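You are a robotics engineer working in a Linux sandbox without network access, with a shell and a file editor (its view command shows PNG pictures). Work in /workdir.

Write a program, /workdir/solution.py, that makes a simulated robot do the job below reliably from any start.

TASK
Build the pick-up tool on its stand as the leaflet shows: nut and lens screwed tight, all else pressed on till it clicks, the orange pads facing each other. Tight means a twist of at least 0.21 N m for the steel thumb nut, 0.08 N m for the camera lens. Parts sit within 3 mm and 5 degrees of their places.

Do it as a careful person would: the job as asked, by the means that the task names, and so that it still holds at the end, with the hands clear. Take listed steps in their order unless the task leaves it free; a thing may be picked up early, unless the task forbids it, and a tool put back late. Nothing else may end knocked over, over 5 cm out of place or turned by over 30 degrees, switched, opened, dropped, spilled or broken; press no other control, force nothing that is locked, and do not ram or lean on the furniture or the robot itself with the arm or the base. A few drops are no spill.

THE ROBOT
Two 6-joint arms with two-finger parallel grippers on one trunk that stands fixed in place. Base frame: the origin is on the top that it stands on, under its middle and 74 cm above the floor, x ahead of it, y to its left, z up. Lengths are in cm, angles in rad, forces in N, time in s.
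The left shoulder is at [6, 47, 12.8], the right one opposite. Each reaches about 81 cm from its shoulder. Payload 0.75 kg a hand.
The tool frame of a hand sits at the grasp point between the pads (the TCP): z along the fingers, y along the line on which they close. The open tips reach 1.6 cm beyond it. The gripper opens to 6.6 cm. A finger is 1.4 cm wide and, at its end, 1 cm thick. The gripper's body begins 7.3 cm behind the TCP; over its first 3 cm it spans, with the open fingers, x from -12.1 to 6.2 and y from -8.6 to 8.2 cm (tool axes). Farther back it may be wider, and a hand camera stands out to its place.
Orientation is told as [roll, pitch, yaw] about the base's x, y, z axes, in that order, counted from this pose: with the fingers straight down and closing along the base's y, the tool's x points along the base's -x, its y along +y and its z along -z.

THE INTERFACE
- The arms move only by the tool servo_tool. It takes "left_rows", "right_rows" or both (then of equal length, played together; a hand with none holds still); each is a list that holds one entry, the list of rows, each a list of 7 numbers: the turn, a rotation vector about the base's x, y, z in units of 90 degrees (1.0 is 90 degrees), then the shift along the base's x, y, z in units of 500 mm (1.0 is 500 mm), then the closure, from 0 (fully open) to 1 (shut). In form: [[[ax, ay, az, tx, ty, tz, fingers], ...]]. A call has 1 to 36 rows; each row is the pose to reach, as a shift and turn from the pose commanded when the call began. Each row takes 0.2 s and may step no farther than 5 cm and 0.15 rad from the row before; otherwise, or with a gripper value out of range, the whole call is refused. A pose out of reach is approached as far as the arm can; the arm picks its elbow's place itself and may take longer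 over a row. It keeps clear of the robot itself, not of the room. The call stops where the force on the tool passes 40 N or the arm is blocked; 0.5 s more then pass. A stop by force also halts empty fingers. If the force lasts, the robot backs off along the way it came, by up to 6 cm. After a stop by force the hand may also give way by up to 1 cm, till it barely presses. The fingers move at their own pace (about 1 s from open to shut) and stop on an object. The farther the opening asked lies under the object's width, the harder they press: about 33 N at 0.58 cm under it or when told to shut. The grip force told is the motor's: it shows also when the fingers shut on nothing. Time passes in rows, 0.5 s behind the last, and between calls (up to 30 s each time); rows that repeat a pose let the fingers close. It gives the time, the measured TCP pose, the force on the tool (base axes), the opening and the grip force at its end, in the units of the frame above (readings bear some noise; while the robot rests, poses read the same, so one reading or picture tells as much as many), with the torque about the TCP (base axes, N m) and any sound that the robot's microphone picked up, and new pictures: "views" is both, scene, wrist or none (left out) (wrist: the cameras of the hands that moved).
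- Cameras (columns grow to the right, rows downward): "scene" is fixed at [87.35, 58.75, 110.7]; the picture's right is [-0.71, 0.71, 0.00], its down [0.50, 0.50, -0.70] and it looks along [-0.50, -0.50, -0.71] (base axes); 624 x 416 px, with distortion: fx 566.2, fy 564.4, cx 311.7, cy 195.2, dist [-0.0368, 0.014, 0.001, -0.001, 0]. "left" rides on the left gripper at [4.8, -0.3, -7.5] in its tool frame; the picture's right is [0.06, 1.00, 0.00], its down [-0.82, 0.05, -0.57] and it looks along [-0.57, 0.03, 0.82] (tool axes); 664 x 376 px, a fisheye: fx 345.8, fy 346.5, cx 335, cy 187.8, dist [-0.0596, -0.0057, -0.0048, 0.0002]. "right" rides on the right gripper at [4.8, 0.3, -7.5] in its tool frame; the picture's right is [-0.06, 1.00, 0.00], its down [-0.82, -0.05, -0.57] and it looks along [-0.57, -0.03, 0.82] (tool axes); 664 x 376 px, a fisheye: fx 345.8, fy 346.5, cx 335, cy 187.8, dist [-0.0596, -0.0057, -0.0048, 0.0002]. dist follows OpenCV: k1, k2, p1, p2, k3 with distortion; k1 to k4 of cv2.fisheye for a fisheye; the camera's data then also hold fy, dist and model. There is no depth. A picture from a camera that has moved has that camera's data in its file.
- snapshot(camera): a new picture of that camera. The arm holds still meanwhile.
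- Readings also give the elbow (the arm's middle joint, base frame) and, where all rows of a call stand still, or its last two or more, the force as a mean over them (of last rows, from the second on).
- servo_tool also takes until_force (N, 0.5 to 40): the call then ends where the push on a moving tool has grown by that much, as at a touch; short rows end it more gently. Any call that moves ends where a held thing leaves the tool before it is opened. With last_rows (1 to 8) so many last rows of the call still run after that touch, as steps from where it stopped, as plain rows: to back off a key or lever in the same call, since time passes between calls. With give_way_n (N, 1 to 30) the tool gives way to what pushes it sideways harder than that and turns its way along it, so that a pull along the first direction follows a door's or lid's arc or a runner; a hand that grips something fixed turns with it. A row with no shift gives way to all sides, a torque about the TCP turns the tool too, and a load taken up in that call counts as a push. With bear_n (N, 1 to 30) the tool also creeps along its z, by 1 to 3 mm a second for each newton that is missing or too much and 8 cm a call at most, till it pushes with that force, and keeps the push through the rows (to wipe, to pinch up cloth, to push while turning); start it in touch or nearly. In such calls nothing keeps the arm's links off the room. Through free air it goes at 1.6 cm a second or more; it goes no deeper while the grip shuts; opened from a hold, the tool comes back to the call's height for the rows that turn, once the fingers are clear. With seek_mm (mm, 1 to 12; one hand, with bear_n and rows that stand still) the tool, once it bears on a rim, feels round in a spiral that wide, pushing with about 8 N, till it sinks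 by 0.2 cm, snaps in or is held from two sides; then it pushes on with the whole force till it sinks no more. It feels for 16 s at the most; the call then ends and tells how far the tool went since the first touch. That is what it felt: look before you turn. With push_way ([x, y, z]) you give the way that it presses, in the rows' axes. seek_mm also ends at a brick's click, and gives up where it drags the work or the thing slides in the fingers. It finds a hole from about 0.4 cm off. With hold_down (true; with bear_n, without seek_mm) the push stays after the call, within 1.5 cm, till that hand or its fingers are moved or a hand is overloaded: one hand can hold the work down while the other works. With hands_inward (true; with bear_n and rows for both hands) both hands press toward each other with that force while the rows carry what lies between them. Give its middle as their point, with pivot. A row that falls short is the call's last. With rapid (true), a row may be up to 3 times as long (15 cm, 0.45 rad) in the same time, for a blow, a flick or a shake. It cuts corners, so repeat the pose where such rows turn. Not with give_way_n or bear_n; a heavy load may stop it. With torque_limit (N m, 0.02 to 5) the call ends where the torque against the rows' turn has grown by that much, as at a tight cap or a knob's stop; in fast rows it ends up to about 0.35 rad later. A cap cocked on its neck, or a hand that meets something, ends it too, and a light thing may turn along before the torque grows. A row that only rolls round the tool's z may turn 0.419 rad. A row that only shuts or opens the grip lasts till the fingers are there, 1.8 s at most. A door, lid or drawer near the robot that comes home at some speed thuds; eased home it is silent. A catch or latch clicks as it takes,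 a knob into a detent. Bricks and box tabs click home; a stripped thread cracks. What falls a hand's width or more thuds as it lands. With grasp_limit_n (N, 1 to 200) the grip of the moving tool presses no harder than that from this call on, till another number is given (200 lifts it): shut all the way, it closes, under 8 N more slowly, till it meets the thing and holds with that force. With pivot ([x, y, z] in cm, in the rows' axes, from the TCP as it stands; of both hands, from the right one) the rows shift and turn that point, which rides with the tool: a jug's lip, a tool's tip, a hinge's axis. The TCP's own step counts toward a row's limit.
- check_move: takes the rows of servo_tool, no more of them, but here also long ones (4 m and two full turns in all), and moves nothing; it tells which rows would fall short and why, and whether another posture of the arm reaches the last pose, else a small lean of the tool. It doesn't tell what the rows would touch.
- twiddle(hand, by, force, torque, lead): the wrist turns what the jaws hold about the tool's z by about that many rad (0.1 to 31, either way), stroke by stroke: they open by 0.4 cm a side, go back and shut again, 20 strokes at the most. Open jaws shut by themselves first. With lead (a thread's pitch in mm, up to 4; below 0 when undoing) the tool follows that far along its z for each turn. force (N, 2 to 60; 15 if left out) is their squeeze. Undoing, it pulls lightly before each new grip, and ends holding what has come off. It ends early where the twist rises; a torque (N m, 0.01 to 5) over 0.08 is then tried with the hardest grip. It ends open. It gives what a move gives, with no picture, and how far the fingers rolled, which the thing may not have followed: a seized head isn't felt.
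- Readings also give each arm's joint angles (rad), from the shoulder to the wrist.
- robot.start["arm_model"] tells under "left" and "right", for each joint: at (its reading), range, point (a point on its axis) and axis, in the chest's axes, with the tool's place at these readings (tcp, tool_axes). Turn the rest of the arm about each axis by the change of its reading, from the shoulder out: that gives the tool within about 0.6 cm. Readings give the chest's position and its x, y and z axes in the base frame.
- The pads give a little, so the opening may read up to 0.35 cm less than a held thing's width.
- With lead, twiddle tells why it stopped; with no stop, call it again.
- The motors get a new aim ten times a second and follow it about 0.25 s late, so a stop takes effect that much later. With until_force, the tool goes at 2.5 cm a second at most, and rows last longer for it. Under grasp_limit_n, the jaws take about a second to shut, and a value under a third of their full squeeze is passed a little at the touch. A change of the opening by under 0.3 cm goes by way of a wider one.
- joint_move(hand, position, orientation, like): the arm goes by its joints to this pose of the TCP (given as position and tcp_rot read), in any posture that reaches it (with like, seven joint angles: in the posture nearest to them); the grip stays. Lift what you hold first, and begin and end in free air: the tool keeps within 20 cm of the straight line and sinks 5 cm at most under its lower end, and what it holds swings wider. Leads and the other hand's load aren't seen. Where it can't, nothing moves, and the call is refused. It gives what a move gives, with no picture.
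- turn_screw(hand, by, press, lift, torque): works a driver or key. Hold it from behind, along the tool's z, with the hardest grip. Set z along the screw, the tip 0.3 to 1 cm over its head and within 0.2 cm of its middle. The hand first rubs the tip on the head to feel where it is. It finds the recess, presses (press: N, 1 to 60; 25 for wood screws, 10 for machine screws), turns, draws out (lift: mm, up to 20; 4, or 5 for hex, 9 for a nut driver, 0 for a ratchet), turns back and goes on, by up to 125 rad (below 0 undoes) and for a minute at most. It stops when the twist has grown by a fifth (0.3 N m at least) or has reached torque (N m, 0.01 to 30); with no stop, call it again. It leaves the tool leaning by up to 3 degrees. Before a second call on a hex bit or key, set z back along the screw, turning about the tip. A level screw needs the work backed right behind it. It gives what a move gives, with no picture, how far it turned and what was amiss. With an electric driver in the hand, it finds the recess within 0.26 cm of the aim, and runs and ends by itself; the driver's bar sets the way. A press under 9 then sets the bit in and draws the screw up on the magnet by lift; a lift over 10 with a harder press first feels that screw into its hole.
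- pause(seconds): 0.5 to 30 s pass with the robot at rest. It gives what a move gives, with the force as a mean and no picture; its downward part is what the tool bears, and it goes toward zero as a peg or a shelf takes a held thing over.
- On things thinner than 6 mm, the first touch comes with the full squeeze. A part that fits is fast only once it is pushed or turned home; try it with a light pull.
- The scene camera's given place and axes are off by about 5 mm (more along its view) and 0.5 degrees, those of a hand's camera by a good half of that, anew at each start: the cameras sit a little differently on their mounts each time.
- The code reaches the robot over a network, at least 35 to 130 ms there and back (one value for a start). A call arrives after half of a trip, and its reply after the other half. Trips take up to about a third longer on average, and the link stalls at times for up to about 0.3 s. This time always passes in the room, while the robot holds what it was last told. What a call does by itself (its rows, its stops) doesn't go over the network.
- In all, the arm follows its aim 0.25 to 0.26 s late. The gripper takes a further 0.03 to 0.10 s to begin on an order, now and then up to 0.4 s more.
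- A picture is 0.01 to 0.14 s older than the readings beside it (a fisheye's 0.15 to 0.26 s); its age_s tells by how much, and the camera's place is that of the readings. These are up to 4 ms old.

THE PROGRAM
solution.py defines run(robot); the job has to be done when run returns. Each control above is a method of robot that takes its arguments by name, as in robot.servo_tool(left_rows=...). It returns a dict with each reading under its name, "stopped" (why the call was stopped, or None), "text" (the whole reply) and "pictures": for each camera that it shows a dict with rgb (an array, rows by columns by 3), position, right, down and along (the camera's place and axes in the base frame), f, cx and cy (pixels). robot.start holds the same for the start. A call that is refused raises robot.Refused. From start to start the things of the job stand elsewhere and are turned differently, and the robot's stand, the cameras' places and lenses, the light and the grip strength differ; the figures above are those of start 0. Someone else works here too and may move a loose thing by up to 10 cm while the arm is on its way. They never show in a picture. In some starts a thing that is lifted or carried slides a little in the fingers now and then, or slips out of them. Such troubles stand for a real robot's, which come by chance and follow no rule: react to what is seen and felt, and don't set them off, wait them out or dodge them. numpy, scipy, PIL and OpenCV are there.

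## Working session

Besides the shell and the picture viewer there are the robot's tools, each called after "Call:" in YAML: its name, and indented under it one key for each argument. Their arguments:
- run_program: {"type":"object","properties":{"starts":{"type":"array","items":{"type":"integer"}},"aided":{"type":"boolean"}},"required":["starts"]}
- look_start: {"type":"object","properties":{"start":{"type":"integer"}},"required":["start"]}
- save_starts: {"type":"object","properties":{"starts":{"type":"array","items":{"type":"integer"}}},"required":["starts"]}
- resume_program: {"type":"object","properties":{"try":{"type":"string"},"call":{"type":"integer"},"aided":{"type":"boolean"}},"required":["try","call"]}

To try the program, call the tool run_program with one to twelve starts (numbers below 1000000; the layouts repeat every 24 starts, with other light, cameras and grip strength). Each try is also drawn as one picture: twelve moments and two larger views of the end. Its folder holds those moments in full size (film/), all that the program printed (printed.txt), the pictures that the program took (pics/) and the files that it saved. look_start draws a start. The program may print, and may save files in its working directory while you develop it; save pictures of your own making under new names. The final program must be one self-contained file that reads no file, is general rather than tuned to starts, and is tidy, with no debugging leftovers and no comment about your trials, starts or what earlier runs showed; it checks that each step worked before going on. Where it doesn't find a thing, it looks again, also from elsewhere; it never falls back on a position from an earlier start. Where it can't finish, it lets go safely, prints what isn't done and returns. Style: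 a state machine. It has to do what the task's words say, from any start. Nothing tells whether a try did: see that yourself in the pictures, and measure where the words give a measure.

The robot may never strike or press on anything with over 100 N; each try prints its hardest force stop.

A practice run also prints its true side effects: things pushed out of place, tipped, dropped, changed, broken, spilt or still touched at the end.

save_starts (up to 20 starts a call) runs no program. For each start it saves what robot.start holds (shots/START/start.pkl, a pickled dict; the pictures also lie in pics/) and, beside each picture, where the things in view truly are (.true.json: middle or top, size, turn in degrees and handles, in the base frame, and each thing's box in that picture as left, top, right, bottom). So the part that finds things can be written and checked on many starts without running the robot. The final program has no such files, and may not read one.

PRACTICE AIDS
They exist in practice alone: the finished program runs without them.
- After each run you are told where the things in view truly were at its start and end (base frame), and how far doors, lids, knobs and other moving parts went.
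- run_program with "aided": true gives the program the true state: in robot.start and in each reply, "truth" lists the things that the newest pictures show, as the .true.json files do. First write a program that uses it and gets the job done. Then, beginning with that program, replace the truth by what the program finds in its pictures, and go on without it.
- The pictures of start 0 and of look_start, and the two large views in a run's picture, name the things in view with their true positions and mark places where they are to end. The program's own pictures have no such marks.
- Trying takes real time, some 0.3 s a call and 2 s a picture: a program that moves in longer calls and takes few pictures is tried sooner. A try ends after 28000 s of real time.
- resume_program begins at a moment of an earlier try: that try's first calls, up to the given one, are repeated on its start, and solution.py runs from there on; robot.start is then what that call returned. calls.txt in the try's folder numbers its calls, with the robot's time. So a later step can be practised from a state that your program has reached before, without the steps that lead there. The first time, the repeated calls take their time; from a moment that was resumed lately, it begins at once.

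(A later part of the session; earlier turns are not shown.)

```bash
cd /workdir && cat src/i_world.py src/g_find.py src/g_measure.py
```

```text
# ----------------------------------------------------------------------------------------
# What stands where
# ----------------------------------------------------------------------------------------

STOCK = {kind: 1 for kind in [*HANDLING, "stand", "rest"]} | {"cup": 2, "finger": 2}


class Shot(namedtuple("Shot", "arm q view")):
    """A view, and the joint readings at which it was taken."""

    def camera(self):
        return self.arm.tool_at(self.q) @ self.arm.mount


class Surroundings:
    """Where the bench should show and does not, something is taken to rise from it like a leaning board."""

    CELLS = np.dstack(np.meshgrid(np.arange(-40.0, 90), np.arange(-80.0, 80), 0.0))
    SLOPE, TOP = 1.8, 28.0

    def __init__(self, shots=(), things=()):
        seen, bench = np.zeros((2, *self.CELLS.shape[:2]), bool)
        for shot in shots:
            view = shot.view
            pixels = view.lens.project(apply(inverse(shot.camera()), self.CELLS))
            plain = np.linalg.norm(tint(cv2.GaussianBlur(view.image, (0, 0), 1.5)) * (0.35, 1, 1), axis=2) < 0.13
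            plain = sample(plain * view.clear, pixels, cv2.INTER_NEAREST)
            bench |= cv2.morphologyEx(plain, cv2.MORPH_OPEN, np.ones((3, 3))) > 0
            seen |= cv2.erode(sample(view.clear, pixels, cv2.INTER_NEAREST), np.ones((5, 5))) > 0
        for shape, at in (thing.footprint() for thing in things):
            bench |= shape.distance(apply(inverse(at), self.CELLS.reshape(-1, 3))).reshape(bench.shape) < 1.2
        nearest = tuple(distance_transform_edt(~(seen | bench), return_distances=False, return_indices=True))
        risen = cv2.morphologyEx((seen & ~bench)[nearest].astype(np.uint8), cv2.MORPH_OPEN, np.ones((7, 7)))
        outside, inside = (np.minimum(cv2.distanceTransform(part, cv2.DIST_L2, 5), 99) for part in (1 - risen, risen))
        self.inland = outside - inside

    def inland_at(self, points):
        return sample(self.inland, points[..., :2] - self.CELLS[0, 0, :2])

    def room(self, points):
        return np.maximum(self.inland_at(points) + points[:, 2] / self.SLOPE, points[:, 2] - self.TOP).min()


class World:
    def __init__(self, robot):
        self.robot, self.belief = robot, Belief()
        self.arms = [Arm(robot, side, self.belief) for side in ("left", "right")]
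        self.fixtures = [Thing("pole", flat(0, 0))] + [Thing("arm base", flat(*arm.shoulder[:2])) for arm in self.arms]
        self.things, self.surroundings = [], Surroundings()

    def all_of(self, kind):
        return [thing for thing in self.things if thing.kind == kind]

    def missing(self):
        return [kind for kind, count in STOCK.items() if len(self.all_of(kind)) < count]

    def add(self, kind, at, doubt):
        thing = Thing(kind, at)
        self.things.append(thing)
        self.belief.reset(thing, doubt)
        return thing

    def drop(self, thing):
        self.things.remove(thing)
        self.belief.forget(thing)

    def discover(self, arm, view):
        """Notes each upright thing that a view shows, as one seen before or as a new one."""
        scan = Scan(view, arm.tool @ arm.mount, self.surroundings)
        sightings = distinct(scan.guesses(STOCK, SURE, calibrated=False), SURE)
        for merit, kind, at in sorted(sightings, key=lambda s: (not self.all_of(s[1]), STOCK[s[1]], -s[0])):
            seen_at = inverse(scan.camera) @ at
            fits = [(*self.compare(arm, thing, seen_at), thing) for thing in self.all_of(kind)]
            surprise, start, thing = min(fits, key=lambda entry: entry[0], default=(np.inf, seen_at, None))
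            if surprise > 20:
                at, start = arm.tool @ arm.mount @ seen_at, seen_at
                eye = (arm.tool @ arm.mount)[:3, 3]
                foot = eye + (at[:3, 3] - eye) * eye[2] / (eye[2] - at[2, 3])
                thing = self.add(kind, flat(*foot[:2], 0, yaw_of(at)), spread([0.1, 0.1, 20], [4, 4, 0.02 + 0.4 * (kind == "finger")]))
            guess, jacobians = arm.sight(thing)
            fit = Fit(view, thing.shape, guess, self.belief.doubt(jacobians) + model_doubt(thing.shape, guess), on_table=True, start=start)
            thing.evidence += merit - 1.05
            if fit.support > GOOD_FIT - 0.1:
                take_in(arm, thing, fit)

    def compare(self, arm, thing, seen_at):
        """How surprising it would be that a sighting is of this thing, and the sighting turned as the thing is."""
        guess, jacobians = arm.sight(thing)
        angle = yaw_of(inverse(seen_at) @ guess)
        seen_at = seen_at @ flat(0, 0, 0, angle - wrap(angle, 2 * np.pi / symmetry(thing.kind)))
        miss = twist_between(guess, seen_at)
        ray = inverse(guess)[:3, 3]
        doubt = self.belief.doubt(jacobians) + spread(12, 0.15) + block_diag(np.zeros((3, 3)), np.outer(ray, ray) * 0.03 ** 2)
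        return miss @ np.linalg.solve(doubt, miss), seen_at

    def prune(self):
        """Keeps the things that were seen well, and of each kind no more than there are."""
        kept = []
        for thing in sorted(self.things, key=lambda thing: -thing.evidence):
            if (thing.evidence < 0.25 or sum(other.kind == thing.kind for other in kept) >= STOCK[thing.kind]
                    or any(overlap(thing.shape, thing.at, other.shape, other.at) for other in kept + self.fixtures)):
                self.drop(thing)
            else:
                kept.append(thing)

    def scan(self, shot, but=None):
        """A scan of a picture in which the known things are accounted for."""
        arm, q, view = shot
        scan = Scan(view, shot.camera(), self.surroundings)
        for thing in self.things + self.fixtures:
            if thing is not but and thing.holder in (None, arm):
                scan.explain(thing.shape, arm.tool_at(q) @ thing.at if thing.holder else thing.at)
        return scan

    def obstacles(self, but=None, more=()):
        standing = [thing for thing in self.things if thing.holder is None and thing is not but]
        return Obstacles([*self.fixtures, *standing, *more], self.surroundings)

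    def vacant(self, kind, at):
        """Whether a thing of this kind is missing, and no other stands in this place."""
        return kind in self.missing() and not any(overlap(SHAPES[kind], at, other.shape, other.at)
                                                  for other in self.things + self.fixtures if other.holder is None)

    def observe(self, arm, loose=()):
        """Takes a picture and refines the belief on the things near by."""
        view = arm.look()
        for thing in self.things:
            thing.support = 0.0
        seen = [(thing, arm.sight(thing)[0]) for thing in self.things if thing.holder in (None, arm)]
        seen = [(thing, np.linalg.norm(at[:3, 3])) for thing, at in seen
                if in_view(view, thing.shape, at) > (0.05 if thing.holder or thing.kind == "plate" else 0.3)]
        for thing, distance in sorted(seen, key=lambda s: (s[0].holder is None, -s[0].shape.radius)):
            if distance < 36:
                near = [other for other, _ in seen if other.holder or not thing.holder and gap(other, thing) < 6]
                thing.support = track(arm, view, thing, near, looseness(thing) if thing.holder or thing in loose else None)
        return Shot(arm, arm.q, view)

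    def merit(self, shot, thing):
        """How well a picture bears out that a thing stands where it is believed to."""
        return self.scan(shot, thing).weigh(thing.shape, thing.at, resting_doubt(thing.at, 0.5, 1, 0.08, 0.08))[0]
# ----------------------------------------------------------------------------------------
# Finding things: painting the models and comparing them with a picture
# ----------------------------------------------------------------------------------------


def tint(rgb):
    """Colours as their difference from the bench's, with hue counting for more than brightness."""
    def parts(c):
        total = c.sum(-1, keepdims=True) + 30
        return np.concatenate([0.4 * np.log(total), c @ np.array([[3, -1.5], [0, 3], [-3, -1.5]], c.dtype) / total], -1)
    difference = (parts(rgb) - parts(TABLE_COLOUR)).astype(np.float32)
    return difference / np.sqrt(1 + (difference ** 2).sum(-1, keepdims=True) / 0.8)


FACE_TINTS = tint(FACE_COLOURS)
SURE = 1.1


def paint(shape, at, camera, rays):
    """How far off each of the camera's rays meets the shape, and the tint that it has there."""
    seen_at = inverse(camera) @ at
    reach, piece, face = shape.cast(inverse(seen_at)[:3, 3], rays.reshape(-1, 3) @ seen_at[:3, :3])
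    tints = FACE_TINTS[shape.material[piece], 1 * (np.abs(at[2, face]) > 0.7)]
    return reach.reshape(rays.shape[:-1]), tints.reshape(rays.shape)


def symmetry(kind):
    """In how many turns about its axis a thing looks the same."""
    return len(HANDLING[kind].turns) if kind in HANDLING else 1 + (kind == "rest")


@cache
def resting_poses(kind):
    """The ways in which a thing can lie on the bench, turned every way that looks different; upright first."""
    shape, turns = SHAPES[kind], symmetry(kind)
    middle, sides = shape.middle, shape.high - shape.low
    lying = [np.eye(3)] + [turn(X * np.pi)] * (kind in HANDLING and kind not in ("plate", "finger", "vacuum block"))
    for k in (0, 1)[:1 + (turns <= 2)] if kind in HANDLING and sides[2] > sides[0] / 2 else ():
        points = np.vstack([np.c_[a[:, k], b[:, 2]] for a in (shape.lows, shape.highs) for b in (shape.lows, shape.highs)])
        hull = cv2.approxPolyDP(cv2.convexHull((points - middle[[k, 2]]).astype(np.float32)), 0.04, True)[:, 0]
        for a, b in zip(hull, np.roll(hull, 1, 0)):
            along = unit(b - a)
            down = np.zeros(3)
            down[[k, 2]] = unit(a - along * (a @ along))
            steady = min(-a @ along, b @ along) > 0.08 * (a @ down[[k, 2]])
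            if steady and abs(down[2]) < 0.9 and (turns == 1 or down[k] > 0):
                lying.append(Rotation.align_vectors([-Z], [down])[0].as_matrix())
    poses = []
    for rotation in lying:
        centre = rotation @ middle
        base = pose((-centre[0], -centre[1], -shape.lowest(rotation)), rotation)
        poses.append([flat(0, 0, 0, yaw) @ base for yaw in ROUND[:24 // turns if abs(rotation[2, 2]) > 0.9 else 24]])
    return poses


def tilt_of(at):
    return np.arccos(np.clip(at[2, 2], -1, 1))


def overlap(shape, at, other, there):
    """Whether two things would stand in each other's place."""
    return any(a.distance(apply(inverse(p) @ q, [b.middle]))[0] < 0.3 * b.girth
               for a, p, b, q in ((shape, at, other, there), (other, there, shape, at)))


class Scan:
    """A view, and what of it the things that are known account for."""

    SIDE = 20

    def __init__(self, view, camera, surroundings):
        self.view, self.camera, self.surroundings = view, camera, surroundings
        self.tints = tint(view.image)
        self.backdrop = np.zeros_like(self.tints)
        self.depth = np.full(view.clear.shape, np.inf)
        self.known, self.blurred = [], {}
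        rays = view.lens.grid_rays @ camera[:3, :3].T
        self.off_bench = surroundings.inland_at(camera[:3, 3] + rays * camera[2, 3] / np.maximum(-rays[..., 2:], 1e-3)) < 1

    def explain(self, shape, at):
        lens = self.view.lens
        points = apply(inverse(self.camera) @ at, shape.hull)
        pixels = lens.project(points[unit(points)[:, 2] > 0.3])
        if len(pixels):
            low, high = np.maximum(pixels.min(0) - 3, 0).astype(int), np.maximum(pixels.max(0) + 3, 0).astype(int)
            window = np.s_[low[1]:high[1], low[0]:high[0]]
            reach, tints = paint(shape, at, self.camera, lens.grid_rays[window])
            self.backdrop[window] = np.where((reach < self.depth[window])[..., None], tints, self.backdrop[window])
            self.depth[window] = np.minimum(self.depth[window], reach)
        self.known.append((shape, at))
        self.blurred = {}

    def behind(self, pitch):
        """The backdrop for a thing with samples so many pixels apart; off the bench, the picture without such things."""
        image = np.where(self.view.clear[..., None], np.minimum(self.view.image, 255), TABLE_COLOUR).astype(np.uint8)
        coarse = cv2.medianBlur(cv2.resize(image, None, fx=0.5 / pitch, fy=0.5 / pitch, interpolation=cv2.INTER_AREA), 23)
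        own = cv2.resize(tint(coarse.astype(np.float32)), image.shape[1::-1])
        return np.where((self.off_bench & np.isinf(self.depth))[..., None], own, self.backdrop)

    def layers(self, pitch, small):
        """The picture and the backdrop, as blurred as samples so many pixels apart need them."""
        level = round(2 * np.log2(max(pitch, 1)))
        if (level, small) not in self.blurred:
            clear, pitch = self.view.clear[..., None].astype(np.float32), 2 ** (level / 2)
            layers = ((self.tints, np.sqrt(0.49 * pitch ** 2 - 0.4)), (self.behind(pitch) if small else self.backdrop, np.hypot(0.7 * pitch, 0.6)))
            self.blurred[level, small] = [cv2.GaussianBlur(layer * clear, (0, 0), width) for layer, width in layers]
        return self.blurred[level, small]

    def blobs(self):
        """Pixels where something stands out from the backdrop on all sides, each with its rough radius."""
        energies = [np.clip(np.linalg.norm(np.subtract(*self.layers(*how)), axis=2) / 0.3 - 0.3, 0, 1) for how in ((1, False), (1.4, True))]
        layers = np.dstack([*energies, self.view.clear.astype(np.float32)])
        for level in range(1, 6):
            layers = cv2.pyrDown(layers)
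            smooth = cv2.GaussianBlur(layers, (0, 0), 2.2, borderType=cv2.BORDER_CONSTANT)
            for kind, where in enumerate([1, self.off_bench[::2 ** level, ::2 ** level]][:1 + (level < 3)]):
                energy = (smooth[..., kind] + 0.02) / (smooth[..., 2] + 0.05)
                xx, xy, yy = (cv2.Sobel(energy, -1, 2 - k, k) / 4 for k in range(3))
                response = (-(xx + yy) / 2 - np.hypot((xx - yy) / 2, xy)) * (smooth[..., 2] > 0.5) * where
                for row, column in np.argwhere((response >= cv2.dilate(response, np.ones((5, 5)))) & (response > 0.015)):
                    yield np.array([column, row]) * 2.0 ** level, 3.3 * 2 ** level

    def place(self, pixel, height):
        """Where a thing stands whose middle, so high above its foot, is seen at a pixel."""
        eye, ray = self.camera[:3, 3], self.camera[:3, :3] @ self.view.lens.rays(pixel)
        spot = eye + ray * (height - eye[2]) / min(ray[2], -1e-3)
        floor = max([0] + [40 - shape.cast(apply(inverse(at), (*spot[:2], 40)), -at[2:3, :3])[0][0] for shape, at in self.known
                           if shape.high[2] < 9])
        return np.r_[(eye + ray * (floor + height - eye[2]) / min(ray[2], -1e-3))[:2], floor]

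    def match(self, shape, poses, reach=0):
        """Of some poses about one spot, slid over the picture: the best likeness (1 at most), its pose, the slide."""
        lens, back = self.view.lens, inverse(self.camera)
        pixels = lens.project(np.vstack([apply(back @ at, shape.corners) for at in poses]))
        middle, size = (pixels.max(0) + pixels.min(0)) / 2, np.ptp(pixels, axis=0)
        pitch = max(np.sqrt(size.prod()) / self.SIDE, 0.7)
        counts = np.minimum(size / pitch / 2 + 4, 40).astype(int)
        wide = middle + pitch * np.dstack(np.meshgrid(*(np.arange(-n - reach, n + reach + 1) for n in counts)))
        grid = wide[reach:len(wide) - reach, reach:wide.shape[1] - reach]
        seen, backdrop = (sample(layer, wide) for layer in self.layers(pitch, shape.girth < 5))
        clear = sample(self.view.clear, wide, cv2.INTER_NEAREST).astype(np.float32)[..., None]
        rays, excess = lens.rays(grid), (seen - backdrop) * clear
        hidden = sample(np.minimum(self.depth, 1e3).astype(np.float32), grid, cv2.INTER_NEAREST)

        def dot(a, b):
            return np.einsum("ijk,ijk->ij", a, b)[..., None]

        picture = np.dstack([excess, backdrop * clear, dot(excess, backdrop), dot(backdrop, backdrop) * clear, dot(excess, excess), clear,
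                             clear * np.clip(2 - dot(excess, excess) / 0.04, 0, 1)])
        picture = sliding_window_view(picture.transpose(2, 0, 1).copy(), grid.shape[:2], (1, 2)).reshape(11, -1, grid[..., 0].size)
        best = (0.0, poses[0], np.zeros(2))
        for at in poses:
            depth, tints = paint(shape, at, self.camera, rays)
            solid = (depth < hidden + 0.5).astype(np.float32)
            cover = cv2.GaussianBlur(solid, (0, 0), 0.8).ravel()
            colour = cv2.GaussianBlur(tints * solid[..., None], (0, 0), 0.8).reshape(-1, 3).T
            around = cv2.dilate(solid, cv2.getStructuringElement(cv2.MORPH_ELLIPSE, (7, 7))).ravel()
            agreement = sum(picture[k] @ colour[k] for k in range(3)) - picture[6] @ cover
            expected = (picture[9] @ (colour ** 2).sum(0) + picture[7] @ cover ** 2
                        - 2 * sum(picture[3 + k] @ (colour[k] * cover) for k in range(3)))
            shown = picture[9] @ around / (around.sum() + 1e-6)
            border = around * (cover < 0.02)
            clean = picture[10] @ border / (picture[9] @ border + 0.05 * border.sum() + 1e-6)
            likeness = (2 * agreement / (expected + picture[8] @ around + 1e-3)
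                        * np.clip(2.5 * shown - 0.9, 0, 1) * np.minimum(0.5 + 0.7 * clean, 1))
            k = likeness.argmax()
            if likeness[k] > best[0]:
                best = (likeness[k], at, (np.array(divmod(k, 2 * reach + 1)[::-1]) - reach) * pitch)
        return best

    def settle(self, shape, poses, pixel, reach):
        """The best likeness, and its pose, of a thing that rests in one of these ways near a pixel."""
        spot = self.place(pixel, apply(poses[0], shape.middle)[2])
        likeness, at, slide = self.match(shape, [pose(spot) @ p for p in poses], reach)
        return likeness, pose(-spot) @ at, pixel + slide

    def candidates(self, kinds, upright=True):
        """Likeness, kind and pose for all that the blobs might be, the likeliest first."""
        found = []
        for pixel, radius in self.blobs():
            ray = self.camera[:3, :3] @ self.view.lens.rays(pixel)
            inland = self.surroundings.room(self.place(pixel, 1.5)[None])
            for kind in (kind for kind in kinds if ray[2] < -0.55 and inland > -SHAPES[kind].radius):
                shape = SHAPES[kind]
                size = shape.girth * self.view.lens.focal[0] * -ray[2] / max(self.camera[2, 3] - shape.middle[2], 3)
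                for poses in resting_poses(kind)[:1 if upright else None] if 0.5 < size / radius < 1.7 else ():
                    likeness, at, centre = self.settle(shape, poses[::3], pixel, 5)
                    for step in (15 * DEG, 5 * DEG)[:1 + (len(poses) > 1)]:
                        if likeness > 0.45:
                            turns = [flat(0, 0, 0, k * step) @ at for k in (0, -1, 1)[:len(poses)]]
                            likeness, at, centre = self.settle(shape, turns, centre, 2)
                    if likeness > 0.55:
                        found.append((likeness, kind, pose(self.place(centre, apply(at, shape.middle)[2])) @ at))
        return sorted(found, key=lambda entry: -entry[0])

    def weigh(self, shape, at, doubt):
        """How well a thing near this pose accounts for the picture's colours and edges, and its refined pose."""
        hiders = [(other, inverse(self.camera) @ there) for other, there in self.known
                  if np.linalg.norm((there - at)[:2, 3]) < other.radius + shape.radius + 6]
        best = (0.0, at)
        for search in (0, 12):
            fit = Fit(self.view, shape, inverse(self.camera) @ best[1], doubt, search, hiders, at[2, 3] < 2.5)
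            refined = self.camera @ fit.seen_at
            best = max(best, (self.match(shape, [refined])[0] + 0.5 * fit.support, refined), key=lambda entry: entry[0])
            if not 0.9 < best[0] < 1.2 or shape.girth < 2:
                break
        return best

    def guesses(self, kinds, least, calibrated=True):
        """Merit, kind and pose for what the picture may show; before the arm is calibrated, of upright things only."""
        weighed = []
        for likeness, kind, at in self.candidates(kinds, not calibrated):
            shape = SHAPES[kind]
            if likeness > least - 0.38 and not any(merit > likeness + 0.4 and overlap(shape, at, SHAPES[other], there)
                                                   for merit, other, there in weighed):
                middle = pose(apply(at, shape.middle))
                for angle in {"finger": QUARTERS, "plate": HALVES, "stand": HALVES}.get(kind, [0]):
                    turned = middle @ flat(0, 0, 0, angle) @ inverse(middle) @ at
                    merit, refined = self.weigh(shape, turned, resting_doubt(turned, 1.5, 8, 0.5, 0.2 if calibrated else 0.6))
                    weighed.append((merit, kind, refined))
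        return [guess for guess in weighed if guess[0] > least]

    def reweigh(self, guesses, yaw, shift):
        """Guesses made from another picture, with their merit and pose in this one."""
        weighed = [self.weigh(SHAPES[kind], at, resting_doubt(at, 1.5, yaw, shift, 0.15)) for _, kind, at in guesses]
        return [(merit, kind, at) for (_, kind, _), (merit, at) in zip(guesses, weighed)]


def near(guess, spot):
    _, kind, at = guess
    return np.linalg.norm((apply(at, SHAPES[kind].middle) - spot)[:2]) < 2.5


def distinct(guesses, least):
    """The best guess for each place, the clearest first; a thing is less likely to be found upside down."""
    kept = []
    for merit, kind, at in sorted(guesses, key=lambda guess: 0.03 * (guess[2][2, 2] < -0.8) - guess[0]):
        if merit > least and not any(overlap(SHAPES[kind], at, SHAPES[other], there) for _, other, there in kept):
            kept.append((merit, kind, at))
    return kept
# ----------------------------------------------------------------------------------------
# Measuring with a hand's camera
# ----------------------------------------------------------------------------------------


def model_doubt(shape, seen_at):
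    """What a fit may be off by however many edge points agree."""
    middle = pose((shape.low + shape.high) / 2)
    ray = inverse(seen_at @ middle)[:3, 3]
    distance, ray = np.linalg.norm(ray), unit(ray)
    pixel = distance / 346
    share = (0.3 * pixel + 0.008) / (shape.high - shape.low).max()
    shifts = np.eye(3) * (0.25 * pixel + 0.005) ** 2 + np.outer(ray, ray) * (distance * share) ** 2
    return adjoint(middle) @ block_diag(np.eye(3) * (1.5 * share) ** 2, shifts) @ adjoint(middle).T


def in_view(view, shape, seen_at):
    """The share of a shape's bounding box that the picture shows."""
    grid = np.stack(np.meshgrid(*np.linspace(shape.low, shape.high, 4).T), -1).reshape(-1, 3)
    return sample(view.clear, view.lens.project(apply(seen_at, grid)), cv2.INTER_NEAREST).mean()


def try_fit(arm, view, thing, others=(), extra_doubt=0, change=None):
    guess, jacobians = arm.sight(thing)
    doubt = arm.belief.doubt(jacobians) + model_doubt(thing.shape, guess) + extra_doubt
    by_twist = pixel_jacobian(arm.lens, guess, np.array([(thing.shape.low + thing.shape.high) / 2]))[0]
    reach = 3 * np.sqrt(np.linalg.eigvalsh(by_twist @ doubt @ by_twist.T)[-1])
    hiders = [(other.shape, arm.sight(other)[0]) for other in others if other is not thing]
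    return Fit(view, thing.shape, guess, doubt, min(reach, 45) * (reach > 4), hiders,
               thing.holder is None and thing.base is None, None if change is None else inverse(arm.mount) @ change @ thing.at)


def take_in(arm, thing, fit):
    guess, jacobians = arm.sight(thing)
    soften = np.linalg.inv(np.eye(6) + fit.information @ model_doubt(thing.shape, guess))
    pull = fit.information @ twist_between(guess, fit.seen_at) + fit.pull
    arm.belief.learn(jacobians, soften @ fit.information, soften @ pull)


FINGER_EDGES = np.array([[(0.91, 0, 1.5), (-0.09, 0, 1.5)], [(-0.09, 0, 1.5), (-0.86, 0, -3.0)],
                         [(1.75, 1.08, -2.0), (0.91, 0.06, 1.5)]])


def sight_fingers(arm, view):
    """Finds how the camera sits on the hand from the outline of the open fingers; true if it matched."""
    ends = np.vstack([FINGER_EDGES + (0, arm.opening / 2, 0), (FINGER_EDGES + (0, arm.opening / 2, 0))[:, ::-1] * (1, -1, 1)])
    share = np.linspace(0.12, 0.88, 14)[:, None, None]
    points = (ends[:, 0] + share * (ends[:, 1] - ends[:, 0])).reshape(-1, 3)
    along = np.tile(ends[:, 1] - ends[:, 0], (len(share), 1))
    dark = cv2.GaussianBlur(np.minimum(view.image.mean(2), 105), (0, 0), 0.6)
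    seen_at = guess = inverse(arm.mount)
    jacobians = {arm: np.hstack([np.zeros((6, 12)), -adjoint(arm.mount)])}
    prior = np.linalg.inv(4 * arm.belief.doubt(jacobians))
    for reach in (24, 16, 10, 6, 4, 2, 2):
        pixels = arm.lens.project(apply(seen_at, points))
        normals = unit(arm.lens.project(apply(seen_at, points + 0.01 * along)) - pixels)[:, ::-1] * (1, -1)
        offsets = np.arange(-reach, reach + 0.1, 0.25)
        at = pixels[:, None] + normals[:, None] * offsets[:, None]
        step = sample(dark, at - 0.7 * normals[:, None]) - sample(dark, at + 0.7 * normals[:, None])
        miss, sharp = offsets[step.argmax(1)], step.max(1) > 7
        jacobian = np.einsum("nk,nkj->nj", normals, pixel_jacobian(arm.lens, seen_at, points))
        scaled = jacobian.T * sharp / (1 + (miss / (0.4 * reach)) ** 2)
        information = scaled @ jacobian
        seen_at = moved(seen_at, np.linalg.solve(information + prior, scaled @ miss + prior @ twist_between(seen_at, guess)))
    if np.mean(sharp & (np.abs(miss) < 0.8)) < 0.8:
        return False
    information = np.linalg.solve(np.eye(6) + information @ spread(0.6, 0.04), information)
    arm.belief.learn(jacobians, information, information @ twist_between(guess, seen_at))
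    return True


GOOD_FIT, HELD_FIT = 0.45, 0.33


def resting_doubt(at, tilt, yaw, shift, height):
    """The covariance of a thing's pose from its standard deviations about and along the base's axes."""
    carry = adjoint(pose((0, 0, 0), at[:3, :3].T))
    return carry @ spread([tilt, tilt, yaw], [shift, shift, height]) @ carry.T


def looseness(thing):
    """How far a thing may have slid in the jaws, or been nudged where it stands."""
    if thing.holder is None:
        return resting_doubt(thing.at, *((4, 2, 0.15, 0.25) if thing.base else (0.3, 4, 0.3, 0.03)))
    carry = adjoint(inverse(thing.at))
    return carry @ spread([1, 7, 2], [0.35, 0.04, 0.35]) @ carry.T


def track(arm, view, thing, others, loose=None):
    """Refines the belief on a thing that should be in view; gives the share of its edges that were found."""
    fit, good = try_fit(arm, view, thing, others), HELD_FIT if thing.holder else GOOD_FIT
    if loose is not None:
        wide = try_fit(arm, view, thing, others, loose)
        if thing.holder and max(fit.support, wide.support) < good + 0.05:
            loose = 6 * loose
            changes = [pose(Z * slide, turn((0, pitch * DEG, spin * DEG))) for slide in (-0.6, 0, 0.6, 1.2) for pitch in (0, -12, 12)
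                       for spin in ((0, -10, 10) if thing.kind == "plate" else [0])]
            wide = max((try_fit(arm, view, thing, others, loose, change) for change in changes), key=lambda fit: fit.support)
        if wide.support > max(fit.support + 0.04, good + 0.05):
            arm.belief.evolve(thing, np.ones(6), loose)
            fit = wide
    if fit.support > good and fit.count > 8:
        take_in(arm, thing, fit)
    return fit.support
```

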